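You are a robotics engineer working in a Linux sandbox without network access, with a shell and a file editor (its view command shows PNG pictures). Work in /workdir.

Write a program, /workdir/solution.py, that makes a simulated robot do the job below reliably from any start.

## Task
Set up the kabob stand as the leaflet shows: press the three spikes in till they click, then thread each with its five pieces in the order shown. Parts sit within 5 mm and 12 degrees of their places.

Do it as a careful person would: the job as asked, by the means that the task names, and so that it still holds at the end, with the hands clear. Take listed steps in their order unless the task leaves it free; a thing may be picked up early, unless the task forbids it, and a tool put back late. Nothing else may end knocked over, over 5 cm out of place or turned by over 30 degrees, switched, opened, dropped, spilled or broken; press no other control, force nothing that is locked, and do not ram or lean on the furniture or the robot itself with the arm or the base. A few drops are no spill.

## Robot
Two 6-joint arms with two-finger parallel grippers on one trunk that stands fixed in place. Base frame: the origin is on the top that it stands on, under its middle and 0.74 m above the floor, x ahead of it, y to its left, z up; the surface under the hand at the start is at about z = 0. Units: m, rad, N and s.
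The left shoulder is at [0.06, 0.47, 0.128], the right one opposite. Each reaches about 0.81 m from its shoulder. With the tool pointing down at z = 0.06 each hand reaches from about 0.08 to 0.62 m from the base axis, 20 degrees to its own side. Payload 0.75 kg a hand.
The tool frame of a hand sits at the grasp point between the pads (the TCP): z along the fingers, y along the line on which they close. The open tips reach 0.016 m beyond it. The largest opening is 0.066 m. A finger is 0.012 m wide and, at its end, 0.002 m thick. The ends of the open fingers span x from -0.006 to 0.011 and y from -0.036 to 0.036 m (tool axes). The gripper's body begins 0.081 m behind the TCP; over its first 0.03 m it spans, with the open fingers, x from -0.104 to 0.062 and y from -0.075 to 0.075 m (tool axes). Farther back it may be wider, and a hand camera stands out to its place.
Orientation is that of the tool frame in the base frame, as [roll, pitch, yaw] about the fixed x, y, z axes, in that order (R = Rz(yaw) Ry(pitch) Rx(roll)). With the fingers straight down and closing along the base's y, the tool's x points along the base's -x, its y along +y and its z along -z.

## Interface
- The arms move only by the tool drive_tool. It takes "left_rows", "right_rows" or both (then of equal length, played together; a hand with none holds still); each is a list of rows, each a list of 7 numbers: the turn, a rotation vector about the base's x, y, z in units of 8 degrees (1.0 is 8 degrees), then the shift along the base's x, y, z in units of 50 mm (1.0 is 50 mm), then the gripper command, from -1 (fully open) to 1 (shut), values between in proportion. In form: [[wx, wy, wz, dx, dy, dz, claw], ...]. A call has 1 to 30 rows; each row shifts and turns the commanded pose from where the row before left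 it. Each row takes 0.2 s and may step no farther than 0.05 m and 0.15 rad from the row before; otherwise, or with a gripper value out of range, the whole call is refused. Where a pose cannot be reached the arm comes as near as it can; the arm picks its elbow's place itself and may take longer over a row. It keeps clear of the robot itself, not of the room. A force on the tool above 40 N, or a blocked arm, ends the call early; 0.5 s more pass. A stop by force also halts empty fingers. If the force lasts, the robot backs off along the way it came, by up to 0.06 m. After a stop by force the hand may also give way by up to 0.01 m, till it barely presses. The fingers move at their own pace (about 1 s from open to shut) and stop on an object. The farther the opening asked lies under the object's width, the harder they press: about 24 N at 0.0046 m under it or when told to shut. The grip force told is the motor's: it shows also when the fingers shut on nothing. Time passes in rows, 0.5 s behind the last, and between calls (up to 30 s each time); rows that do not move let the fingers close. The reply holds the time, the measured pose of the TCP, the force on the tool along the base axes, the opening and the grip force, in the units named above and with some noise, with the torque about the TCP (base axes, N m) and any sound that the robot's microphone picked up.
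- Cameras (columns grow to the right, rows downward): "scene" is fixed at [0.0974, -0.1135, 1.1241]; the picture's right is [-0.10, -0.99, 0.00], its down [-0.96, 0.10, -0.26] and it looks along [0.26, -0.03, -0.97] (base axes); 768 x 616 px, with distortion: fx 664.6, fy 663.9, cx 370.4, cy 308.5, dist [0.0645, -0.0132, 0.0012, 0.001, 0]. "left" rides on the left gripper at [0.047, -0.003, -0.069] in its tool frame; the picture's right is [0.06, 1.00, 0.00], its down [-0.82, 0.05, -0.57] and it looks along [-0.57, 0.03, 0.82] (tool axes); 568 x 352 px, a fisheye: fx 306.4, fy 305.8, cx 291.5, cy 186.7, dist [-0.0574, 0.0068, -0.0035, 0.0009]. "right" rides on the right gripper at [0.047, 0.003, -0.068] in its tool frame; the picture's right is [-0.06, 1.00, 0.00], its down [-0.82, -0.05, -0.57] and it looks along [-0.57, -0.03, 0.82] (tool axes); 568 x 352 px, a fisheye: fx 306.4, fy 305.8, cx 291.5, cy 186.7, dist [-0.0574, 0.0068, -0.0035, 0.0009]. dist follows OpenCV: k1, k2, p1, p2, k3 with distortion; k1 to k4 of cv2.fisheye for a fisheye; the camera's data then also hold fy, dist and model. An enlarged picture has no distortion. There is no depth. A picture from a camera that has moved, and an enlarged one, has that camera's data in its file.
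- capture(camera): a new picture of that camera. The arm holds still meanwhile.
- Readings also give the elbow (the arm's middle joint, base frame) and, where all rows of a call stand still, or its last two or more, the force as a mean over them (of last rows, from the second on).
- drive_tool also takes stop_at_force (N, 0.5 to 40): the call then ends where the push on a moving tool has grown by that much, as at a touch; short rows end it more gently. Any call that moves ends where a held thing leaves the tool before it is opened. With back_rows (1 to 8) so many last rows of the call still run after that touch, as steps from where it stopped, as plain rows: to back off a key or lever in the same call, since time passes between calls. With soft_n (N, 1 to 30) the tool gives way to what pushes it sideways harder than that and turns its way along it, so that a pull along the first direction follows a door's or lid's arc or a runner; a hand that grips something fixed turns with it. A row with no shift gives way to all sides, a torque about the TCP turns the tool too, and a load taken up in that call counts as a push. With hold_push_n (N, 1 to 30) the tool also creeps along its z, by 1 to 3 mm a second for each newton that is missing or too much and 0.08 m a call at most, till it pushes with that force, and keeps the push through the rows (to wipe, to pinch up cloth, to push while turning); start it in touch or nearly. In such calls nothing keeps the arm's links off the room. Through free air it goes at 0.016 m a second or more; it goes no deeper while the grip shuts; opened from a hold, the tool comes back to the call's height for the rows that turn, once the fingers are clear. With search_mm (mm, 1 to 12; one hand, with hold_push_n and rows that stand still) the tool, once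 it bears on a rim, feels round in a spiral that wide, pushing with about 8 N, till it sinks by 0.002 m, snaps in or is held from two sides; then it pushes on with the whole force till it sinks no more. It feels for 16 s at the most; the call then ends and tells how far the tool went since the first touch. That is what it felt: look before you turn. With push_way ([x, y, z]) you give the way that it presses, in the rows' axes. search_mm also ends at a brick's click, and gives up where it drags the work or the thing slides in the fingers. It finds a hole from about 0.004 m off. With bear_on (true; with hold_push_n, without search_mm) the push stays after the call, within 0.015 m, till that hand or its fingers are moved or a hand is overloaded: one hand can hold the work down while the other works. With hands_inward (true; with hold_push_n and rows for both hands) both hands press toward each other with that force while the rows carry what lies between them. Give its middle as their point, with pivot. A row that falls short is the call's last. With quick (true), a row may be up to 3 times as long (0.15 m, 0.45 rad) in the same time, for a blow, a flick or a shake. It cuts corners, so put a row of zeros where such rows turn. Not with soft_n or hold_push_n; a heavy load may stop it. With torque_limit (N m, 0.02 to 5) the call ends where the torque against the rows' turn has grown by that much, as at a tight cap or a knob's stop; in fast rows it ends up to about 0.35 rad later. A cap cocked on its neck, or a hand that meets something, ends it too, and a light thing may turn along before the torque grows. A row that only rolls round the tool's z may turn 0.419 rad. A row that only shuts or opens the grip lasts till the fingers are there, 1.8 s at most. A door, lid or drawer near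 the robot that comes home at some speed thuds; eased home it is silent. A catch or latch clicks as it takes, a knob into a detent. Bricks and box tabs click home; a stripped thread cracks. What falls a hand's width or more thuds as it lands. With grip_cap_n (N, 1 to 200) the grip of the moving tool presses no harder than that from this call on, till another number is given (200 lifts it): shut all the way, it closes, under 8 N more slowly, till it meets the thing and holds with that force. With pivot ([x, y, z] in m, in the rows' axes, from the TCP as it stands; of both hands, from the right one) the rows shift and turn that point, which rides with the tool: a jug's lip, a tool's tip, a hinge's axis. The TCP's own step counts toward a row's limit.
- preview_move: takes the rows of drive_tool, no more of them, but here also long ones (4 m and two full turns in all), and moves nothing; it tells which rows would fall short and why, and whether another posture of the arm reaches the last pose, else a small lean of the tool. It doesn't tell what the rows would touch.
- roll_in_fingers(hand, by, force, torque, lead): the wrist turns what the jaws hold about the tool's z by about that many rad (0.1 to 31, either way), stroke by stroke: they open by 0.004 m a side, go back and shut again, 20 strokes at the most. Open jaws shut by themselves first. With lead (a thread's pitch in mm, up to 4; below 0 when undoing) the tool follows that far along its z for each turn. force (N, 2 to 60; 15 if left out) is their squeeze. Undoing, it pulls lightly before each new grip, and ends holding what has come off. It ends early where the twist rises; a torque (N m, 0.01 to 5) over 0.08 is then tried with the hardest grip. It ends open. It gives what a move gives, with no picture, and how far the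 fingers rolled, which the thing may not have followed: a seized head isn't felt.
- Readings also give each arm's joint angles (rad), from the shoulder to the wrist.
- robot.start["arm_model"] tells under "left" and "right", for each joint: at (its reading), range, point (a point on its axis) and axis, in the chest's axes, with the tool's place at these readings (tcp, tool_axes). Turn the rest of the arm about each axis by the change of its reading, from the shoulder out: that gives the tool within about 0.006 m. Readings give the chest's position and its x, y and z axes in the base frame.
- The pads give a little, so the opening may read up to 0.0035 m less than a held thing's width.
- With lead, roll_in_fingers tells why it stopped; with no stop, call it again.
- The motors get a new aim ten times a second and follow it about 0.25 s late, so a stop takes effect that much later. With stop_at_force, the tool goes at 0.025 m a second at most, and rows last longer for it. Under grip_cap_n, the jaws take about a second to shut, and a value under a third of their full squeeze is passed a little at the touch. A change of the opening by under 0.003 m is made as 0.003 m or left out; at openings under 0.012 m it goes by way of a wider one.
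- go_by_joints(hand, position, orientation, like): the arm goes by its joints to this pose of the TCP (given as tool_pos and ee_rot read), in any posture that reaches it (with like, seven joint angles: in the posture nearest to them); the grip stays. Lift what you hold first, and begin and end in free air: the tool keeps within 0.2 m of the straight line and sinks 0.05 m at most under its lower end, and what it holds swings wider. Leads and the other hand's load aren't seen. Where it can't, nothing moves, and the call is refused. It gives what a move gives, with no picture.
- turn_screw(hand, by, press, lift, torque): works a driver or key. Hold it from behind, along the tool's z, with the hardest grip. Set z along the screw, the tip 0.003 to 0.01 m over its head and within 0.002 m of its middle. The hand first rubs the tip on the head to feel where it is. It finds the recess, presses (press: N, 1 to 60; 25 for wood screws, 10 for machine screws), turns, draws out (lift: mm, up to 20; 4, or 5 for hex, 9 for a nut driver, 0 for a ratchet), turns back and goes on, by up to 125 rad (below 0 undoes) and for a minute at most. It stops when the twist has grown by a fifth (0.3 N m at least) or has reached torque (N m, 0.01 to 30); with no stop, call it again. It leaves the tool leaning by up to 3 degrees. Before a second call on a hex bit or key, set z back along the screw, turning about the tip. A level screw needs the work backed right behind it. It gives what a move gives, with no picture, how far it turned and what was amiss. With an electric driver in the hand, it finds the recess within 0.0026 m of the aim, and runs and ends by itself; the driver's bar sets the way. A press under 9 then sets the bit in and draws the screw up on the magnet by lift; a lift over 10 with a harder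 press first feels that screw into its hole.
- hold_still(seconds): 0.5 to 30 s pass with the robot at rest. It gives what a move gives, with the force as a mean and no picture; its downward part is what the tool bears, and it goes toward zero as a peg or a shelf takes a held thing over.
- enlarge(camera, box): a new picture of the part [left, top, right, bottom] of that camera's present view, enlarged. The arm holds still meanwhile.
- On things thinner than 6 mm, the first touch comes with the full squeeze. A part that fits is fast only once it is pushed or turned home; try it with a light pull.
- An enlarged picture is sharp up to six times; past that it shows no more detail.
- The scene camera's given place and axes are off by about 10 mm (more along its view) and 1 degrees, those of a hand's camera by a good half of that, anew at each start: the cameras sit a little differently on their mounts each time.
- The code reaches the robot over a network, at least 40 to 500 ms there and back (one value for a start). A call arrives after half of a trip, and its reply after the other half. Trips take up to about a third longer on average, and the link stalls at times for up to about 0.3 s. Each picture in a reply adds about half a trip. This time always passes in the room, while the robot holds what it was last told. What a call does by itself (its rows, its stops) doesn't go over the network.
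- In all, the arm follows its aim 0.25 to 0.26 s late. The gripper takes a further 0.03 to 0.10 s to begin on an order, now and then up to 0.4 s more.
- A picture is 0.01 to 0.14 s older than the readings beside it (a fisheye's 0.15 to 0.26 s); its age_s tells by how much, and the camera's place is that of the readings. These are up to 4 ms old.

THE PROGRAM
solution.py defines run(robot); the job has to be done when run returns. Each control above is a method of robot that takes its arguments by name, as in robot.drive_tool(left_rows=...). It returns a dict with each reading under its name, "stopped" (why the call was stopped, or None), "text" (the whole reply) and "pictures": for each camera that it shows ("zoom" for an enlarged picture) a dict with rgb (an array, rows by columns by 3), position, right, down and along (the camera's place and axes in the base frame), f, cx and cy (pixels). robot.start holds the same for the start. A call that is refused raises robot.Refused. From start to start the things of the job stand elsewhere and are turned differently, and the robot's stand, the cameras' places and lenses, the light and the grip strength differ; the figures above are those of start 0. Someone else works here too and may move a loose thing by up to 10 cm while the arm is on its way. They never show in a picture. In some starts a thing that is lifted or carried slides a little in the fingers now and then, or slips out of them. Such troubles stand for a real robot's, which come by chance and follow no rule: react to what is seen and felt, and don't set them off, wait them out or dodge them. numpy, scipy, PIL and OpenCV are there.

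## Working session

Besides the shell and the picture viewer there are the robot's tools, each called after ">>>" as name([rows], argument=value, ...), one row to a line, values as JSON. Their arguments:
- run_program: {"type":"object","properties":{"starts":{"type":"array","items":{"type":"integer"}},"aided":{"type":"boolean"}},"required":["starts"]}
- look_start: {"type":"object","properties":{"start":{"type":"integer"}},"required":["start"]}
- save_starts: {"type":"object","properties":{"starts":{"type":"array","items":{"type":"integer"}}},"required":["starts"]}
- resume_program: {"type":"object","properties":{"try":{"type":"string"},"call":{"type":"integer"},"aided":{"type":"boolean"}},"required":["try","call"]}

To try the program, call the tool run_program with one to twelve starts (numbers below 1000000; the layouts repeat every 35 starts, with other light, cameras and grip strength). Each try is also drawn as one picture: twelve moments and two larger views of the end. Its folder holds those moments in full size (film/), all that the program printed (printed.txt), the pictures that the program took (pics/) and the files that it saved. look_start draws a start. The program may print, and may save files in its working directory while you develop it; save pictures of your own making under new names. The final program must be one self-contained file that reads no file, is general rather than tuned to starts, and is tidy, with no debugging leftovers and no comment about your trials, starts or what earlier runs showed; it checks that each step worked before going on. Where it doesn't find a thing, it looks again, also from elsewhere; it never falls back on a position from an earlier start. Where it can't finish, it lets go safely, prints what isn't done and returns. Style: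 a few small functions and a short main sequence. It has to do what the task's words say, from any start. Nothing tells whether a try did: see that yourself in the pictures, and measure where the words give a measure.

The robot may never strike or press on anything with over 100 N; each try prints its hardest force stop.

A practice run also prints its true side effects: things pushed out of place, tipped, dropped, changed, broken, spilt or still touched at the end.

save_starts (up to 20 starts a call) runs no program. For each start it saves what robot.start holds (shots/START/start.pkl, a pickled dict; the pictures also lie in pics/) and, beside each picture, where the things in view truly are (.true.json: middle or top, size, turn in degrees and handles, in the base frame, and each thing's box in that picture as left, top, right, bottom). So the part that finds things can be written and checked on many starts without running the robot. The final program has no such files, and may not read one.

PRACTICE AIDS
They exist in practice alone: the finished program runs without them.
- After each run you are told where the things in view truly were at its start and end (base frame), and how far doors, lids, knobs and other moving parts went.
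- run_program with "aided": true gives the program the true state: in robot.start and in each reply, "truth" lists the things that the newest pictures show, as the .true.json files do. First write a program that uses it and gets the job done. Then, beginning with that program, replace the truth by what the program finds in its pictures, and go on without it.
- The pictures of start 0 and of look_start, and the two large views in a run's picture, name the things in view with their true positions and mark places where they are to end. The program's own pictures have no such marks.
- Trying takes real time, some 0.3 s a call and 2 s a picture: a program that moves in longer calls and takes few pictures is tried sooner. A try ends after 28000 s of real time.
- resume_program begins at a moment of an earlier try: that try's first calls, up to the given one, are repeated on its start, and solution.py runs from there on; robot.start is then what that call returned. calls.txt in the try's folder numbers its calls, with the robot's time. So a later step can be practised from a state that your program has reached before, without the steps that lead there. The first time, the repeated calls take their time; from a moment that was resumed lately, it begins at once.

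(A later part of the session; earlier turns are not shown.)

>>> run_program(starts=[0,21,11,4], aided=true)

```text
start 0: the program ran to its end; ended at 95 s after 56 calls; force stops 0; side effects: none; picture: runs/008_start0/film.png
truly, at the start (base frame, m): iron drip pan middle [0.347, -0.149, 0.013], turned -97.0 degrees; zucchini wheel middle [0.488, -0.413, 0.014], turned -97.0 degrees; beef meatball middle [0.32, 0.169, 0.028], turned -10.0 degrees; red onion wheel middle [0.525, -0.223, 0.009], turned 171.0 degrees; paneer cube middle [0.345, 0.253, 0.025], turned 145.0 degrees; yellow tomato middle [0.159, -0.189, 0.015], turned 128.0 degrees; red onion wheel middle [0.39, -0.485, 0.013], turned -88.0 degrees; paneer cube middle [0.4, 0.292, 0.013], turned 75.0 degrees; yellow tomato middle [0.583, -0.567, 0.015], turned 136.0 degrees; zucchini wheel middle [0.506, -0.328, 0.01], turned -60.0 degrees; beef meatball middle [0.42, 0.145, 0.028], turned -88.0 degrees; zucchini wheel middle [0.175, -0.271, 0.01], turned 61.0 degrees; beef meatball middle [0.48, 0.013, 0.018], turned -67.0 degrees; red onion wheel middle [0.14, -0.35, 0.009], turned -71.0 degrees; paneer cube middle [0.354, 0.043, 0.025], turned 138.0 degrees; yellow tomato middle [0.489, -0.532, 0.019], turned 109.0 degrees
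truly, at the end (base frame, m): iron drip pan middle [0.347, -0.149, 0.013], turned -97.0 degrees; zucchini wheel middle [0.488, -0.413, 0.014], turned -97.0 degrees; beef meatball middle [0.32, 0.169, 0.028], turned -10.0 degrees; red onion wheel middle [0.525, -0.223, 0.009], turned 171.0 degrees; paneer cube middle [0.345, 0.253, 0.025], turned 145.0 degrees; yellow tomato middle [0.159, -0.189, 0.015], turned 128.0 degrees; red onion wheel middle [0.39, -0.485, 0.013], turned -88.0 degrees; paneer cube middle [0.4, 0.292, 0.013], turned 75.0 degrees; yellow tomato middle [0.583, -0.567, 0.015], turned 136.0 degrees; zucchini wheel middle [0.506, -0.328, 0.01], turned -60.0 degrees; beef meatball middle [0.42, 0.145, 0.028], turned -88.0 degrees; zucchini wheel middle [0.175, -0.271, 0.01], turned 61.0 degrees; beef meatball middle [0.48, 0.013, 0.018], turned -67.0 degrees; red onion wheel middle [0.14, -0.35, 0.009], turned -71.0 degrees; paneer cube middle [0.354, 0.043, 0.025], turned 138.0 degrees; yellow tomato middle [0.489, -0.532, 0.019], turned 109.0 degrees
scene pan [ 0.353 -0.164  1.459] 0.19073316
rack [[0.514, 0.064, 0.034], [0.516, 0.134, 0.034], [0.516, 0.206, 0.034]] 0.111635834
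sockets only right 24 [-0.1  0.  -0.1 -0.7  1.   1.8] [-5.1  2.7  8.6] [ 0.1 -0.3 -0.1]
with fingers [-0.1 -3.5  2.8 -0.7 -0.8 59.3] [-37.   21.8  38.6] [  1.2  33.9 -47.1] miss [0.76 1.45 4.76] [35.65  0.03  0.19 23.2 ] [ 0.3457 -0.1525  1.4455]
sockets only left 24 [-0.2 -0.2  0.8  2.7 -2.9  1.4] [-0.1 -3.8  2.5] [ 0.1 -0.3 -0.3]
with fingers [-0.1  0.1  0.6  2.7 -2.8  1.8] [ 0.1 -0.9  1.2] [ 0.4 -0.4 -0.2] miss [0.2  0.54 0.96] [0.   0.08 0.01 0.18] [ 0.3465 -0.1553  1.4446]
true [0.347, -0.149, 0.013] 1.4486232791552935

start 21: the program crashed; ended at 76 s after 39 calls; force stops 0; side effects: none; picture: runs/008_start21/film.png
truly, at the start (base frame, m): iron drip pan middle [0.398, 0.144, 0.013], turned -92.0 degrees; zucchini wheel middle [0.488, -0.063, 0.014], turned -97.0 degrees; beef meatball middle [0.588, 0.582, 0.016], turned 156.0 degrees; red onion wheel middle [0.255, 0.039, 0.009], turned 58.0 degrees; paneer cube middle [0.494, 0.336, 0.013], turned 14.0 degrees; yellow tomato middle [0.417, -0.305, 0.015], turned 32.0 degrees; red onion wheel middle [0.39, -0.135, 0.013], turned -88.0 degrees; paneer cube middle [0.479, 0.666, 0.013], turned -74.0 degrees; yellow tomato middle [0.134, -0.237, 0.015], turned 32.0 degrees; zucchini wheel middle [0.428, -0.045, 0.014], turned -101.0 degrees; beef meatball middle [0.42, 0.495, 0.028], turned -88.0 degrees; zucchini wheel middle [0.287, -0.226, 0.014], turned 128.0 degrees; beef meatball middle [0.257, 0.597, 0.028], turned -128.0 degrees; red onion wheel middle [0.671, -0.128, 0.009], turned 54.0 degrees; paneer cube middle [0.289, 0.658, 0.013], turned 118.0 degrees; yellow tomato middle [0.491, -0.121, 0.019], turned 75.0 degrees
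truly, at the end (base frame, m): iron drip pan middle [0.398, 0.144, 0.013], turned -92.0 degrees; zucchini wheel middle [0.488, -0.063, 0.014], turned -97.0 degrees; beef meatball middle [0.588, 0.582, 0.016], turned 156.0 degrees; red onion wheel middle [0.255, 0.039, 0.009], turned 58.0 degrees; paneer cube middle [0.494, 0.336, 0.013], turned 14.0 degrees; yellow tomato middle [0.417, -0.305, 0.015], turned 32.0 degrees; red onion wheel middle [0.39, -0.135, 0.013], turned -88.0 degrees; paneer cube middle [0.479, 0.666, 0.013], turned -74.0 degrees; yellow tomato middle [0.134, -0.237, 0.015], turned 32.0 degrees; zucchini wheel middle [0.428, -0.045, 0.014], turned -101.0 degrees; beef meatball middle [0.42, 0.495, 0.028], turned -88.0 degrees; zucchini wheel middle [0.287, -0.226, 0.014], turned 128.0 degrees; beef meatball middle [0.257, 0.597, 0.028], turned -128.0 degrees; red onion wheel middle [0.671, -0.128, 0.009], turned 54.0 degrees; paneer cube middle [0.289, 0.658, 0.013], turned 118.0 degrees; yellow tomato middle [0.491, -0.121, 0.019], turned 75.0 degrees
scene pan [0.385 0.141 1.558] 0.17886165
rack [[0.25, 0.579, 0.034], [0.308, 0.641, 0.034], [0.362, 0.689, 0.034]] 0.095577136
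sockets only left 24 [-0.1  0.1 -0.2  1.4 -1.  -0.4] [-1.3  2.4 -5.6] [ 0.2 -0.  -0. ]
with fingers [  0.3  -1.7   0.9   1.4  -2.2 -17.7] [-9.1 20.3  9. ] [  3.5  10.2 -17. ] miss [0.45 1.71 4.53] [107.91   0.71   1.64   0.55] [0.4018 0.135  1.5663]
Traceback (most recent call last):
  File "solution.py", line 459, in run
    pan=calibrate(a,pan,spread);spread=[.001,.001,.003];a.park()
  File "solution.py", line 420, in calibrate
    arm.go(facing(arm, place, middle, spin), within=0.02)
    ~~~~~~^^^^^^^^^^^^^^^^^^^^^^^^^^^^^^^^^^^^^^^^^^^^^^^
  File "solution.py", line 344, in go
    raise Trouble(f"the {self.name} arm was stopped on its way")
<run_path>.Trouble: the right arm was stopped on its way

start 11: the program ran to its end; ended at 89 s after 54 calls; force stops 0; side effects: none; picture: runs/008_start11/film.png
truly, at the start (base frame, m): iron drip pan middle [0.341, -0.115, 0.013], turned -91.0 degrees; zucchini wheel middle [0.488, -0.363, 0.014], turned -97.0 degrees; beef meatball middle [0.584, 0.277, 0.016], turned 114.0 degrees; red onion wheel middle [0.284, -0.368, 0.013], turned -124.0 degrees; paneer cube middle [0.444, 0.322, 0.02], turned -142.0 degrees; yellow tomato middle [0.277, -0.434, 0.019], turned 25.0 degrees; red onion wheel middle [0.39, -0.435, 0.013], turned -88.0 degrees; paneer cube middle [0.343, 0.365, 0.013], turned -38.0 degrees; yellow tomato middle [0.558, -0.562, 0.015], turned -114.0 degrees; zucchini wheel middle [0.47, -0.252, 0.01], turned -14.0 degrees; beef meatball middle [0.412, 0.198, 0.028], turned -90.0 degrees; zucchini wheel middle [0.165, -0.197, 0.01], turned -73.0 degrees; beef meatball middle [0.344, 0.24, 0.028], turned -157.0 degrees; red onion wheel middle [0.265, -0.607, 0.009], turned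 109.0 degrees; paneer cube middle [0.23, -0.195, 0.013], turned 42.0 degrees; yellow tomato middle [0.178, -0.295, 0.015], turned -158.0 degrees
truly, at the end (base frame, m): iron drip pan middle [0.341, -0.115, 0.013], turned -91.0 degrees; zucchini wheel middle [0.488, -0.363, 0.014], turned -97.0 degrees; beef meatball middle [0.584, 0.277, 0.016], turned 114.0 degrees; red onion wheel middle [0.284, -0.368, 0.013], turned -124.0 degrees; paneer cube middle [0.444, 0.322, 0.02], turned -142.0 degrees; yellow tomato middle [0.277, -0.434, 0.019], turned 25.0 degrees; red onion wheel middle [0.39, -0.435, 0.013], turned -88.0 degrees; paneer cube middle [0.343, 0.365, 0.013], turned -38.0 degrees; yellow tomato middle [0.558, -0.562, 0.015], turned -114.0 degrees; zucchini wheel middle [0.47, -0.252, 0.01], turned -14.0 degrees; beef meatball middle [0.412, 0.198, 0.028], turned -90.0 degrees; zucchini wheel middle [0.165, -0.197, 0.01], turned -73.0 degrees; beef meatball middle [0.344, 0.24, 0.028], turned -157.0 degrees; red onion wheel middle [0.265, -0.607, 0.009], turned 109.0 degrees; paneer cube middle [0.23, -0.195, 0.013], turned 42.0 degrees; yellow tomato middle [0.178, -0.295, 0.015], turned -158.0 degrees
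scene pan [ 0.371 -0.067  1.533] 0.1686722
rack [[0.202, 0.295, 0.034], [0.264, 0.345, 0.034], [0.308, 0.399, 0.034]] 0.08274023
sockets only right 19 [-0.3 -0.4 -0.1  1.6  1.  -0.3] [-2.   1.6  1. ] [0.1 0.2 0.2]
with fingers [-0.3 -0.3 -0.2  1.6  1.  -0.6] [-2.5  2.9  0.8] [0.3 0.2 0.3] miss [0.19 0.3  0.66] [0.11 0.06 0.03 0.11] [ 0.3386 -0.111   1.5508]
sockets only left 12 [ 0.4  0.1  0.  -0.4  0.1 -0.6] [-0.9  0.6 -6.3] [ 0.4 -0.7 -0.3]
with fingers [ 0.4 -0.5  0.5 -0.3 -0.3 -1. ] [ 0.1  2.2 -1.2] [ 0.9 -0.6 -0.9] miss [0.1  0.16 0.26] [0.1  0.13 0.13 0.02] [ 0.339  -0.114   1.5518]
true [0.341, -0.115, 0.013] 1.5533430342749532

start 4: the program ran to its end; ended at 96 s after 55 calls; force stops 0; side effects: none; picture: runs/008_start4/film.png
truly, at the start (base frame, m): iron drip pan middle [0.311, -0.195, 0.013], turned -88.0 degrees; zucchini wheel middle [0.438, -0.413, 0.014], turned -97.0 degrees; beef meatball middle [0.46, 0.033, 0.016], turned -151.0 degrees; red onion wheel middle [0.281, -0.449, 0.013], turned 173.0 degrees; paneer cube middle [0.226, 0.299, 0.018], turned 61.0 degrees; yellow tomato middle [0.097, -0.237, 0.015], turned 37.0 degrees; red onion wheel middle [0.34, -0.485, 0.013], turned -88.0 degrees; paneer cube middle [0.179, 0.223, 0.019], turned 23.0 degrees; yellow tomato middle [0.218, -0.451, 0.019], turned 63.0 degrees; zucchini wheel middle [0.54, -0.528, 0.01], turned 51.0 degrees; beef meatball middle [0.368, 0.167, 0.028], turned -87.0 degrees; zucchini wheel middle [0.442, -0.234, 0.01], turned -79.0 degrees; beef meatball middle [0.177, 0.166, 0.016], turned -49.0 degrees; red onion wheel middle [0.148, -0.587, 0.009], turned 45.0 degrees; paneer cube middle [0.169, -0.218, 0.013], turned 146.0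 degrees; yellow tomato middle [0.466, -0.658, 0.015], turned 86.0 degrees
truly, at the end (base frame, m): iron drip pan middle [0.311, -0.195, 0.013], turned -88.0 degrees; zucchini wheel middle [0.438, -0.413, 0.014], turned -97.0 degrees; beef meatball middle [0.46, 0.033, 0.016], turned -151.0 degrees; red onion wheel middle [0.281, -0.449, 0.013], turned 173.0 degrees; paneer cube middle [0.226, 0.299, 0.018], turned 61.0 degrees; yellow tomato middle [0.097, -0.237, 0.015], turned 37.0 degrees; red onion wheel middle [0.34, -0.485, 0.013], turned -88.0 degrees; paneer cube middle [0.179, 0.223, 0.019], turned 23.0 degrees; yellow tomato middle [0.218, -0.451, 0.019], turned 63.0 degrees; zucchini wheel middle [0.54, -0.528, 0.01], turned 51.0 degrees; beef meatball middle [0.368, 0.167, 0.028], turned -87.0 degrees; zucchini wheel middle [0.442, -0.234, 0.01], turned -79.0 degrees; beef meatball middle [0.177, 0.166, 0.016], turned -49.0 degrees; red onion wheel middle [0.148, -0.587, 0.009], turned 45.0 degrees; paneer cube middle [0.169, -0.218, 0.013], turned 146.0 degrees; yellow tomato middle [0.466, -0.658, 0.015], turned 86.0 degrees
scene pan [ 0.293 -0.202  1.621] 0.19974993
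rack [[0.434, 0.02, 0.034], [0.438, 0.084, 0.034], [0.436, 0.15, 0.034]] 0.056283675
sockets only right 21 [ 0.4  0.  -0.4 -0.6  2.5 -0.8] [ 5.5 -0.1 -9.7] [-0.3  0.  -0.1]
with fingers [-0.1 -1.8  1.4 -0.6  1.1 27.6] [-15.2  26.3  -0.2] [  3.5  17.4 -26. ] miss [0.73 1.62 3.09] [87.88  0.38  1.    0.28] [ 0.308  -0.1933  1.6355]
sockets only left 24 [-0.1  0.  -0.1  0.6  0.  -5.2] [-6.5 -5.8  5.9] [-0.3 -0.1  0. ]
with fingers [-0.  -0.1  0.1  0.6  0.  -1.4] [-5.2 -8.2  4.9] [-0.6 -2.1  3.3] miss [0.29 0.49 1.24] [31.21  1.06  0.05  0.21] [ 0.3089 -0.1936  1.6067]
true [0.311, -0.195, 0.013] 1.6057029118347832
```

```bash
cd /workdir && cat build.sh && ls src dev runs && cat src/05_dbg.py src/10_geometry.py src/20_view.py
```

```text
#!/bin/bash
# build.sh [extra files]: concatenates src/NN_*.py and extras into solution.py
cd /workdir; cat src/[0-8][0-9]_*.py "$@" > solution.py; python3 -m py_compile solution.py
dev:
a.png
b.png
base.py
camfit.py
camfit2.py
cat.py
colors.py
crops.py
exp1.py
ident.py
ident2.py
leaf.py
m0.png
m1.png
m2.png
mont.py
ortho.py
t.py
tilted.py
tips.py
truths.py
v1.py

runs:
002_start1
004_start0
005_start0
006_start0
006_start10
006_start2
007_start0
007_start21
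007_start4
007_start9
008_start0
008_start11
008_start21
008_start4

src:
05_dbg.py
10_geometry.py
20_view.py
30_arm.py
40_calib.py
import pickle
def dbg(*a): print(*a, flush=True)
import cv2
import numpy as np
from numpy.linalg import inv, norm
from scipy.optimize import least_squares
from scipy.spatial.transform import Rotation

UP = np.array([0.0, 0.0, 1.0])
SOCKET_Z, SOCKET_R, SOCKET_GAP = 0.026, 0.0108, 0.08
COLLAR_R, RACK_GAP, RACK_Z = 0.013, 0.07, 0.034
OPEN, FINGER_END, HAND_LENGTH = 0.066, 0.016, 0.2
REACH, TRAVEL_Z = 0.595, 0.235


class Trouble(Exception):
    """A step did not work."""


# ---------------------------------------------------------------- geometry

def unit(v):
    return v / np.maximum(norm(v, axis=-1, keepdims=True), 1e-9)


def wrap(angle, period=2 * np.pi):
    return (angle + period / 2) % period - period / 2


def bearing(v):
    return np.arctan2(v[1], v[0])


def level(angle):
    return np.array([np.cos(angle), np.sin(angle), 0.0])


def pose(p=(0, 0, 0), R=np.eye(3)):
    T = np.eye(4)
    T[:3, :3], T[:3, 3] = R, p
    return T


def turn(vector):
    return cv2.Rodrigues(np.array(vector, float))[0]


def turn_between(A, B):
    """Rotation vector that takes the axes of pose A to those of pose B."""
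    return Rotation.from_matrix(B[:3, :3] @ A[:3, :3].T).as_rotvec()


def hinge(point, vector):
    return pose(point - turn(vector) @ point, turn(vector))


def at(T, points):
    return np.asarray(points) @ T[:3, :3].T + T[:3, 3]


def moved(T, shift):
    return pose(shift) @ T


def attitude(heading, tilt, roll=0.0):
    """Tool axes with the fingers leaning from straight down toward the heading."""
    return Rotation.from_euler("ZYX", [heading, -tilt, roll]).as_matrix() @ np.diag([-1.0, 1, -1])


def angles_of(T):
    return Rotation.from_matrix(T[:3, :3] @ np.diag([-1.0, 1, -1])).as_euler("ZYX") * [1, -1, 1]


def circle(radius, z=0.0, count=48):
    a = np.arange(count) * 2 * np.pi / count
    return np.c_[radius * np.cos(a), radius * np.sin(a), np.full(count, z)]


# ---------------------------------------------------------------- pictures

def camera_pose(picture):
    axes = np.c_[picture["right"], picture["down"], picture["along"]]
    return pose(picture["position"], Rotation.from_matrix(axes).as_matrix())


def sample(image, pixels):
    return cv2.remap(image, np.float32(pixels), None, cv2.INTER_LINEAR, borderMode=cv2.BORDER_REPLICATE)


class View:
    """An enlarged picture, with its colours as log(R/G), log(B/G) and log brightness."""

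    def __init__(self, picture):
        self.rgb = np.float32(picture["rgb"])
        logs = np.log(cv2.GaussianBlur(self.rgb, (0, 0), 0.8) + 6)
        self.hue = np.dstack([logs[..., 0] - logs[..., 1], logs[..., 2] - logs[..., 1], logs.mean(2)])
        self.f, self.middle = picture["f"], np.array([picture["cx"], picture["cy"]])
        self.T = self.told = camera_pose(picture)

    def pixels(self, points):
        X = at(inv(self.T), points)
        return X[..., :2] / np.maximum(X[..., 2:], 1e-3) * self.f + self.middle

    def rays(self, pixels):
        d = (np.asarray(pixels) - self.middle) / self.f
        return unit(np.concatenate([d, np.ones_like(d[..., :1])], -1)) @ self.T[:3, :3].T

    def on_level(self, pixels, z):
        d = self.rays(pixels)
        return self.T[:3, 3] + d * (z - self.T[2, 3]) / d[..., 2:]

    def shows(self, points, margin=3):
        q = self.pixels(points)
        return ((q > margin) & (q < np.array(self.rgb.shape[1::-1]) - margin)).all(-1)

    def scale(self, point):
        """Pixels per metre at a point."""
        return self.f / max(at(inv(self.T), point)[2], 0.02)


def outline(view, T, part, count):
    """Points spread round the outline of a convex part, and the outward normals of their pixels."""
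    q = view.pixels(at(T, part))
    a = cv2.convexHull(np.float32(q), returnPoints=False)[:, 0]
    b = np.roll(a, -1)
    lengths = norm(q[b] - q[a], axis=1)
    ends = np.cumsum(lengths)
    s = (np.arange(count) + 0.5) / count * ends[-1]
    k = np.searchsorted(ends, s)
    share = ((ends[k] - s) / lengths[k])[:, None]
    return part[a[k]] * share + part[b[k]] * (1 - share), unit(q[b] - q[a])[k] @ [[0, -1], [1, 0]]


def steps(image, pixels, normals, reach):
    """Offset along each normal at which the image falls most, and how much it falls there."""
    t = np.linspace(-1.5, 1.5, 37) * reach
    profile = sample(image, pixels[:, None] + normals[:, None] * t[:, None])
    kernel = np.r_[np.linspace(0.3, 1, 5), 0, -np.linspace(1, 0.3, 5)][None] / 3.25
    fall = cv2.filter2D(profile, -1, kernel, borderType=cv2.BORDER_REPLICATE)
    fall = fall if fall.ndim == 2 else norm(fall, axis=2)
    k = (fall * np.exp(-0.3 * (t / reach) ** 2))[:, 5:-5].argmax(1) + 5
    before, best, after = (fall[np.arange(len(k)), k + d] for d in (-1, 0, 1))
    between = np.clip((after - before) / np.maximum(2 * (2 * best - before - after), 1e-6), -1, 1)
    return t[k] + between * (t[1] - t[0]), best


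def nudged(T, x):
    return pose(T[:3, 3] + x[:3], turn(x[3:]) @ T[:3, :3])


def fit(edges_at, start, spread, reaches):
    """Refine a pose until its edges lie on those in the pictures; also gives the share that do.

    edges_at(T) lists (view, image, contrast, model points, normals); spread is the prior's width."""
    x = np.zeros(6)
    for reach in reaches:
        found = []
        for view, image, contrast, points, normals in edges_at(nudged(start, x)):
            world = at(nudged(start, x), points)
            q, scale = view.pixels(world), view.scale(world.mean(0))
            offset, fall = steps(image, q, normals, max(reach * scale, 3))
            weight = np.clip(fall / contrast, 0, 1) * view.shows(world)
            found.append((view, points, normals, q + normals * offset[:, None], scale, weight))
        weight = np.concatenate([f[5] for f in found])

        def misses(y):
            T = nudged(start, y)
            return np.concatenate([((v.pixels(at(T, p)) - q) * n).sum(1) / s for v, p, n, q, s, _ in found])

        for width in (reach, reach / 2, reach / 4, reach / 4):
            miss = misses(x)
            slope = np.array([misses(x + d) - miss for d in np.eye(6) * 1e-4]).T / 1e-4
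            w = weight / (1 + (miss / width) ** 2) ** 2 / 0.001 ** 2
            prior = 1 / np.square(spread)
            x -= np.linalg.solve(slope.T * w @ slope + np.diag(prior), slope.T @ (w * miss) + prior * x)
    return nudged(start, x), np.mean(weight * (abs(misses(x)) < 0.0008))


def grid(middle, half, cell):
    steps_ = np.arange(-half, half, cell)
    return middle + np.stack(np.meshgrid(steps_, steps_, [0.0], indexing="ij"), -1)[:, :, 0]


def ring_mean(image, inner, outer, cell):
    n = int(outer / cell) + 1
    d = np.hypot(*np.mgrid[-n:n + 1, -n:n + 1]) * cell
    kernel = np.float32((d >= inner) & (d < outer))
    return cv2.filter2D(image, -1, kernel / kernel.sum())


def socket_score(hue, cell):
    redness = np.clip(hue[..., 0] - hue[..., 1], -0.7, 0.1)
    return ring_mean(redness, 0.006, 0.010, cell) - ring_mean(redness, 0.012, 0.017, cell) \
        - 2 * np.maximum(ring_mean(redness, 0.013, 0.028, cell), -0.15) - 0.3


def collar_score(hue, cell):
    blueness = np.clip(hue[..., 1], -0.6, -0.1)
    around = ring_mean(blueness, 0.014, 0.018, cell)
    return np.minimum(ring_mean(blueness, 0.005, 0.012, cell) - around, -0.2 - around)


def find_row(view, middle, half, score_of, gap, slack):
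    """Three round things in a row across the table, right to left, and how clearly they show."""
    cell = 0.002
    points = grid(middle, half, cell)
    score = score_of(sample(view.hue, view.pixels(points)), cell)
    score[~view.shows(points)] = -1
    n = int(slack / cell)
    loose = cv2.dilate(score, np.ones((2 * n + 1, 2 * n + 1)))
    best = (-9, None)
    for angle in np.radians(np.arange(45, 136, 3)):
        d = np.round(level(angle)[:2] * gap / cell).astype(int)
        three = np.array([loose, np.roll(loose, d, (0, 1)), np.roll(loose, -d, (0, 1))])
        total = (three.min(0) + three.mean(0)) / 2
        k = np.array(np.unravel_index(total.argmax(), total.shape))
        best = max(best, (total.max(), [k - d, k, k + d]), key=lambda b: b[0])
    row = []
    for i, j in best[1]:
        near = (abs(np.indices(score.shape) - np.array([i, j])[:, None, None]) <= n + 1).all(0)
        row.append(points[np.unravel_index(np.where(near, score, -9).argmax(), score.shape)])
    return np.array(row), best[0]


def fit_socket(view, near):
    rim = circle(SOCKET_R)
    redness = np.clip(view.hue[..., 0] - view.hue[..., 1], -1, 0.1)
    T, share = fit(lambda T: [(view, redness, 0.1, *outline(view, T, rim, 40))], pose(near),
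                   [0.01] * 3 + [0.1] * 3, [0.004, 0.002, 0.001])
    return T[:3, 3], share
```

```bash
cd /workdir && cat src/30_arm.py src/40_calib.py dev/exp1.py
```

```text
# ---------------------------------------------------------------- the arms

class Arm:
    """One arm, moved and read in true poses: its readings are mended by a fitted error model."""

    def __init__(self, robot, name):
        self.robot, self.name, self.opening = robot, name, OPEN
        self.model = robot.start["arm_model"][name]
        self.chest = np.array(robot.start["chest position"])
        self.shoulder = self.chest + self.model["point"][1]
        self.errors = np.zeros(12)  # six joint offsets, then the camera's shift and turn on its mount
        self.take(robot.start)
        self.lens = robot.start["pictures"][name]
        self.mount = inv(self.told) @ camera_pose(self.lens)

    def take(self, reply):
        self.reply = reply
        self.width = reply[self.name + "_width"]
        self.told = pose(reply[self.name + "_tool_pos"],
                         Rotation.from_euler("xyz", reply[self.name + "_ee_rot"]).as_matrix())
        self.joints, T = [], np.eye(4)
        for j in (0, 1, 3, 4, 5, 6):
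            point, axis = self.chest + self.model["point"][j], np.array(self.model["axis"][j])
            self.joints.append((at(T, point), T[:3, :3] @ axis))
            T = T @ hinge(point, axis * (reply[self.name + "_joint angles"][j] - self.model["at"][j]))

    def bend(self, joints):
        T = np.eye(4)
        for (point, axis), offset in zip(joints, self.errors):
            T = T @ hinge(point, axis * offset)
        return T

    def true_camera(self, joints, told):
        return self.bend(joints) @ told @ pose(self.errors[6:9], turn(self.errors[9:]))

    @property
    def tool(self):
        return self.bend(self.joints) @ self.told

    @property
    def camera(self):
        return self.true_camera(self.joints, self.told @ self.mount)

    def enlarge(self, box):
        view = View(self.robot.enlarge(camera=self.name, box=[float(b) for b in box])["pictures"]["zoom"])
        view.joints = self.joints
        view.T = self.true_camera(self.joints, view.told)
        return view

    def look(self, points, margin):
        """An enlarged picture of these points and a margin (rad) round them."""
        X = at(inv(self.camera), np.reshape(points, (-1, 3)))
        off_axis = np.arctan2(norm(X[:, :2], axis=1), X[:, 2])[:, None]
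        q = unit(X[:, :2]) * off_axis * self.lens["f"] + [self.lens["cx"], self.lens["cy"]]
        size, pad = np.array(self.lens["rgb"].shape[1::-1]), margin * self.lens["f"]
        return self.enlarge(np.r_[np.clip(q.min(0) - pad, 0, size - 40), np.clip(q.max(0) + pad, 40, size)])

    def drive(self, path, pace=0.04, rest=0, **options):
        """Go through these poses, at most `pace` a row. Gives the reason if the robot stopped early."""
        rows, last, claw = [], self.tool, float(np.clip(1 - 2 * self.opening / OPEN, -1, 1))
        unbend = self.bend(self.joints)[:3, :3]
        for T in path:
            shift, spin = T[:3, 3] - last[:3, 3], turn_between(last, T) @ unbend
            n = int(max(norm(shift) / pace, norm(spin) / min(0.14, 5 * pace))) + 1
            rows += [[*map(float, np.r_[spin / np.radians(8), shift / 0.05] / n), claw]] * n
            last = T
        rows += [[0.0] * 6 + [claw]] * rest
        for k in range(0, len(rows), 30):
            self.take(self.robot.drive_tool(**{self.name + "_rows": rows[k:k + 30]}, **options))
            if self.reply["stopped"]:
                return self.reply["stopped"]
        return None

    def settle(self, T, within=0.001, pace=0.02, tries=6):
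        """Close in on a pose; friction holds the arm back, so it takes some goes."""
        for _ in range(tries):
            if norm(T[:3, 3] - self.tool[:3, 3]) < within and norm(turn_between(self.tool, T)) < 0.012 + 3 * within:
                return True
            if self.drive([T], pace):
                return False
        return False

    def grip(self, opening, cap=None):
        self.opening = opening
        self.drive([], rest=3 if cap else 1, **({"grip_cap_n": cap} if cap else {}))

    def wrist(self, T):
        return at(T, [0, 0, -HAND_LENGTH]) - self.shoulder

    def polar(self, T):
        d = T[:3, 3] - self.shoulder
        heading, tilt, roll = angles_of(T)
        return np.array([bearing(d), norm(d[:2]), T[2, 3], wrap(heading - bearing(d)), tilt, roll])

    def from_polar(self, x):
        """The pose for polar values, drawn in toward the shoulder until it is within reach."""
        R = attitude(x[0] + x[3], x[4], x[5])
        for radius in np.arange(x[1], 0, -0.003):
            T = pose(self.shoulder * [1, 1, 0] + radius * level(x[0]) + x[2] * UP, R)
            if norm(self.wrist(T)) < REACH:
                break
        return T

    def swing(self, T):
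        """Poses on an arc round the shoulder, from here to T."""
        a, b = self.polar(self.tool), self.polar(T)
        n = int(np.max(abs(b - a) / [0.06, 0.035, 0.035, 0.07, 0.1, 0.1])) + 1
        return [self.from_polar(a + (b - a) * k / n) for k in range(1, n + 1)]

    def go(self, T, within=0.004):
        if self.drive(self.swing(T), rest=1):
            raise Trouble(f"the {self.name} arm was stopped on its way")
        self.settle(self.from_polar(self.polar(T)), within, tries=4)

    def rise(self, z=TRAVEL_Z):
        if self.tool[2, 3] < z - 0.01:
            self.drive(self.swing(moved(self.tool, (z - self.tool[2, 3]) * UP)))

    def park(self):
        self.rise()
        self.drive(self.swing(pose([0.25, 0.95 * self.shoulder[1], 0.28], attitude(0, 0))), rest=1)


# ---------------------------------------------------------------- calibration

# per view: swing round the shoulder, distance drawn back, height, turn about the line of sight
CALIBRATION_VIEWS = [(0, 0.12, 0.27, 0), (0.25, 0.08, 0.24, 0.8), (0.3, 0.2, 0.3, -0.5), (0, 0.22, 0.24, 0.6),
                     (-0.3, 0.2, 0.3, 0.6), (-0.25, 0.08, 0.24, -0.8), (0, 0.0, 0.29, -0.6), (0, 0.0, 0.235, 0.7)]
FINGER_CORNERS = np.array([[0.006, -0.0335, FINGER_END], [0.006, 0.0335, FINGER_END]])


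def socket_row(pan):
    """The three sockets, right to left, of a pan at (x, y, direction of its long side)."""
    return np.r_[pan[:2], SOCKET_Z] + np.outer([-1, 0, 1], level(pan[2])) * SOCKET_GAP


def row_pose(row):
    return np.r_[row.mean(0)[:2], bearing(row[2] - row[0])]


def facing(arm, place, target, spin):
    """The tool at a place with the target in the free part of its camera's picture."""
    z = unit(target - place)
    y = unit(np.cross(level(bearing(target - arm.shoulder)), z))
    return pose(place, np.c_[np.cross(y, z), y, z] @ turn(spin * UP) @ turn([0, 0.25, 0]))


def finger_corners(views):
    """Pixels of the two finger ends: they stay dark while the background changes."""
    red = cv2.GaussianBlur(np.sort([v.rgb[..., 0] for v in views], 0)[-2], (0, 0), 1)
    dark = np.uint8(red < (np.percentile(red[-60:], 30) + np.median(red[:150])) / 2)
    labels = cv2.connectedComponents(cv2.morphologyEx(dark, cv2.MORPH_OPEN, np.ones((3, 3))))[1]
    corners, half = [], red.shape[1] // 2
    for columns, inward in ((slice(0, half), 1), (slice(half, None), -1)):
        low = labels[-150:, columns]
        y, x = np.nonzero(labels == np.bincount(low[low > 0]).argmax())
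        ahead = 0.7 * inward * x - y
        best = ahead > ahead.max() - 1.5
        corners.append([x[best].mean(), y[best].mean()])
    return np.array(corners)


def solve_errors(arm, sights, fingers, pan, pan_spread):
    """Fit the arm's error model and the pan's place to the sockets and finger ends that were seen."""
    spread = np.r_[[0.015] * 3, [0.04] * 3, [0.006] * 3, [0.008] * 3, pan_spread]

    def misses(x):
        arm.errors, out = x[:12], [x / spread * 0.4]
        for view, index, q in sights:
            view.T, socket = arm.true_camera(view.joints, view.told), socket_row(pan + x[12:])[index]
            out.append((view.pixels(socket) - q) / view.scale(socket) * 1000)
        for view, q in fingers:
            view.T = arm.mount @ pose(x[6:9], turn(x[9:12]))
            out.append((view.pixels(FINGER_CORNERS) - q).ravel() / view.scale(FINGER_CORNERS[0]) * 2000)
        return np.concatenate(out)

    best = least_squares(misses, np.r_[arm.errors, 0, 0, 0], loss="soft_l1", f_scale=0.5, x_scale=spread)
    return pan + best.x[12:], abs(misses(best.x)[15:])


def calibrate(arm, pan, pan_spread):
    """Look at the sockets from several sides to learn the arm's errors; gives the pan's mended place."""
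    sights, backgrounds, middle = [], [], socket_row(pan)[1]
    d = middle - arm.shoulder
    for swing, back, z, spin in CALIBRATION_VIEWS:
        place = arm.shoulder * [1, 1, 0] + max(min(norm(d[:2]), 0.52) - back, 0.2) * level(bearing(d) + swing)
        place = np.r_[np.clip(place[0], 0.17, 0.4), place[1], z]
        arm.go(facing(arm, place, middle, spin), within=0.02)
        backgrounds.append(arm.enlarge([130, 60, 450, 240]))
        view = arm.look(socket_row(pan), 0.1 if sights else 0.2)
        row, score = find_row(view, middle, 0.2, socket_score, SOCKET_GAP, 0.006 if sights else 0.02)
        for index, near in enumerate(row if score > 0.1 else []):
            socket, share = fit_socket(view, near)
            if share > 0.7:
                sights.append((view, index, view.pixels(socket)))
        solve_errors(arm, sights, [], pan, pan_spread)
    dbg('sockets only', arm.name, len(sights), np.degrees(arm.errors[:6]).round(1), (arm.errors[6:9] * 1000).round(1), np.degrees(arm.errors[9:]).round(1))
    pan, miss = solve_errors(arm, sights, [(backgrounds[0], finger_corners(backgrounds))], pan, pan_spread)
    dbg('with fingers', np.degrees(arm.errors[:6]).round(1), (arm.errors[6:9] * 1000).round(1), np.degrees(arm.errors[9:]).round(1), 'miss', np.percentile(miss[:-4], [50, 80, 100]).round(2), miss[-4:].round(2), pan.round(4))
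    if len(sights) < 10 or np.median(miss) > 1:
        raise Trouble(f"the {arm.name} arm could not be calibrated on the pan's sockets")
    return pan


def scene_view(robot, points=None, margin=0):
    """The fixed camera's whole view, or the part round some points."""
    lens = robot.start["pictures"]["scene"]
    size = np.array(lens["rgb"].shape[1::-1])
    box = np.r_[0, 0, size]
    if points is not None:
        X = at(inv(camera_pose(lens)), np.reshape(points, (-1, 3)))
        q, pad = X[:, :2] / X[:, 2:] * lens["f"] + [lens["cx"], lens["cy"]], margin * lens["f"] / X[:, 2].mean()
        box = np.r_[np.clip(q.min(0) - pad, 0, size - 60), np.clip(q.max(0) + pad, 60, size)]
    return View(robot.enlarge(camera="scene", box=[float(b) for b in box])["pictures"]["zoom"])


def run(robot):
    np.set_printoptions(suppress=True,linewidth=200)
    L,R=Arm(robot,'left'),Arm(robot,'right')
    for a in (L,R): a.rise(.26);a.park()
    v=scene_view(robot)
    row,sc=find_row(v,np.array([.4,0,SOCKET_Z]),.45,socket_score,SOCKET_GAP,.004)
    pan=row_pose(row);dbg('scene pan',pan.round(3),sc)
    rk,sc=find_row(v,np.array([.45,pan[1]+.3,RACK_Z]),.25,collar_score,RACK_GAP,.004);dbg('rack',rk.round(3).tolist(),sc)
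    spread=[.015,.015,.03]
    for a in sorted((L,R),key=lambda a:abs(a.shoulder[1]-pan[1])):
        pan=calibrate(a,pan,spread);spread=[.001,.001,.003];a.park()
    t=[t for t in robot.start['truth'] if 'drip' in t['name']][0];dbg('true',t['centre'],np.radians(t['yaw']+180))
```

View /workdir/start0/pics/000_scene.png

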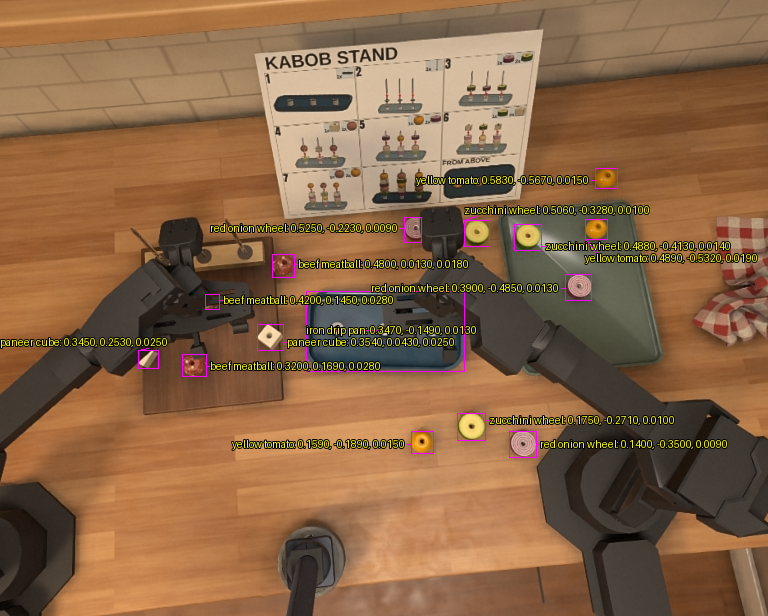

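```bash
cd /workdir && for s in 0 21 11 4; do echo == $s; cat runs/008_start$s/printed.txt | cut -c1-260; done; ls runs/008_start0/pics | head -80 | tr '\n' ' '; cat dev/cat.py
```

```text
== 0
scene pan [ 0.353 -0.164  1.459] 0.19073316
rack [[0.514, 0.064, 0.034], [0.516, 0.134, 0.034], [0.516, 0.206, 0.034]] 0.111635834
sockets only right 24 [-0.1  0.  -0.1 -0.7  1.   1.8] [-5.1  2.7  8.6] [ 0.1 -0.3 -0.1]
with fingers [-0.1 -3.5  2.8 -0.7 -0.8 59.3] [-37.   21.8  38.6] [  1.2  33.9 -47.1] miss [0.76 1.45 4.76] [35.65  0.03  0.19 23.2 ] [ 0.3457 -0.1525  1.4455]
sockets only left 24 [-0.2 -0.2  0.8  2.7 -2.9  1.4] [-0.1 -3.8  2.5] [ 0.1 -0.3 -0.3]
with fingers [-0.1  0.1  0.6  2.7 -2.8  1.8] [ 0.1 -0.9  1.2] [ 0.4 -0.4 -0.2] miss [0.2  0.54 0.96] [0.   0.08 0.01 0.18] [ 0.3465 -0.1553  1.4446]
true [0.347, -0.149, 0.013] 1.4486232791552935
== 21
scene pan [0.385 0.141 1.558] 0.17886165
rack [[0.25, 0.579, 0.034], [0.308, 0.641, 0.034], [0.362, 0.689, 0.034]] 0.095577136
sockets only left 24 [-0.1  0.1 -0.2  1.4 -1.  -0.4] [-1.3  2.4 -5.6] [ 0.2 -0.  -0. ]
with fingers [  0.3  -1.7   0.9   1.4  -2.2 -17.7] [-9.1 20.3  9. ] [  3.5  10.2 -17. ] miss [0.45 1.71 4.53] [107.91   0.71   1.64   0.55] [0.4018 0.135  1.5663]
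Traceback (most recent call last):
  File "solution.py", line 459, in run
    pan=calibrate(a,pan,spread);spread=[.001,.001,.003];a.park()
  File "solution.py", line 420, in calibrate
    arm.go(facing(arm, place, middle, spin), within=0.02)
    ~~~~~~^^^^^^^^^^^^^^^^^^^^^^^^^^^^^^^^^^^^^^^^^^^^^^^
  File "solution.py", line 344, in go
    raise Trouble(f"the {self.name} arm was stopped on its way")
<run_path>.Trouble: the right arm was stopped on its way
== 11
scene pan [ 0.371 -0.067  1.533] 0.1686722
rack [[0.202, 0.295, 0.034], [0.264, 0.345, 0.034], [0.308, 0.399, 0.034]] 0.08274023
sockets only right 19 [-0.3 -0.4 -0.1  1.6  1.  -0.3] [-2.   1.6  1. ] [0.1 0.2 0.2]
with fingers [-0.3 -0.3 -0.2  1.6  1.  -0.6] [-2.5  2.9  0.8] [0.3 0.2 0.3] miss [0.19 0.3  0.66] [0.11 0.06 0.03 0.11] [ 0.3386 -0.111   1.5508]
sockets only left 12 [ 0.4  0.1  0.  -0.4  0.1 -0.6] [-0.9  0.6 -6.3] [ 0.4 -0.7 -0.3]
with fingers [ 0.4 -0.5  0.5 -0.3 -0.3 -1. ] [ 0.1  2.2 -1.2] [ 0.9 -0.6 -0.9] miss [0.1  0.16 0.26] [0.1  0.13 0.13 0.02] [ 0.339  -0.114   1.5518]
true [0.341, -0.115, 0.013] 1.5533430342749532
== 4
scene pan [ 0.293 -0.202  1.621] 0.19974993
rack [[0.434, 0.02, 0.034], [0.438, 0.084, 0.034], [0.436, 0.15, 0.034]] 0.056283675
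sockets only right 21 [ 0.4  0.  -0.4 -0.6  2.5 -0.8] [ 5.5 -0.1 -9.7] [-0.3  0.  -0.1]
with fingers [-0.1 -1.8  1.4 -0.6  1.1 27.6] [-15.2  26.3  -0.2] [  3.5  17.4 -26. ] miss [0.73 1.62 3.09] [87.88  0.38  1.    0.28] [ 0.308  -0.1933  1.6355]
sockets only left 24 [-0.1  0.  -0.1  0.6  0.  -5.2] [-6.5 -5.8  5.9] [-0.3 -0.1  0. ]
with fingers [-0.  -0.1  0.1  0.6  0.  -1.4] [-5.2 -8.2  4.9] [-0.6 -2.1  3.3] miss [0.29 0.49 1.24] [31.21  1.06  0.05  0.21] [ 0.3089 -0.1936  1.6067]
true [0.311, -0.195, 0.013] 1.6057029118347832
000_left.json 000_left.png 000_right.json 000_right.png 000_scene.json 000_scene.png 005_zoom.json 005_zoom.png 007_zoom.json 007_zoom.png 008_zoom.json 008_zoom.png 011_zoom.json 011_zoom.png 012_zoom.json 012_zoom.png 015_zoom.json 015_zoom.png 016_zoom.json 016_zoom.png 018_zoom.json 018_zoom.png 019_zoom.json 019_zoom.png 022_zoom.json 022_zoom.png 023_zoom.json 023_zoom.png 026_zoom.json 026_zoom.png 027_zoom.json 027_zoom.png 029_zoom.json 029_zoom.png 030_zoom.json 030_zoom.png 033_zoom.json 033_zoom.png 034_zoom.json 034_zoom.png 038_zoom.json 038_zoom.png 039_zoom.json 039_zoom.png 042_zoom.json 042_zoom.png 043_zoom.json 043_zoom.png 046_zoom.json 046_zoom.png 047_zoom.json 047_zoom.png 051_zoom.json 051_zoom.png 052_zoom.json 052_zoom.png 054_zoom.json 054_zoom.png 055_zoom.json 055_zoom.png 058_zoom.json 058_zoom.png 059_zoom.json 059_zoom.png 061_zoom.json 061_zoom.png 062_zoom.json 062_zoom.png 065_zoom.json 065_zoom.png 066_zoom.json 066_zoom.png import cv2,numpy as np,sys
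# usage: cat.py out ncols scale files...
out=sys.argv[1];n=int(sys.argv[2]);sc=float(sys.argv[3])
ims=[cv2.imread(f) for f in sys.argv[4:]]
ims=[cv2.resize(i,None,fx=sc,fy=sc,interpolation=cv2.INTER_AREA if sc<1 else cv2.INTER_CUBIC) for i in ims]
H=max(i.shape[0] for i in ims);W=max(i.shape[1] for i in ims)
R=(len(ims)+n-1)//n
M=np.zeros((R*H,n*W,3),np.uint8)
for k,i in enumerate(ims):
    cv2.putText(i,sys.argv[4+k].split('/')[-1][:-4],(4,14),0,0.45,(0,255,255),1)
    M[k//n*H:k//n*H+i.shape[0],k%n*W:k%n*W+i.shape[1]]=i
cv2.imwrite(out,M)
```

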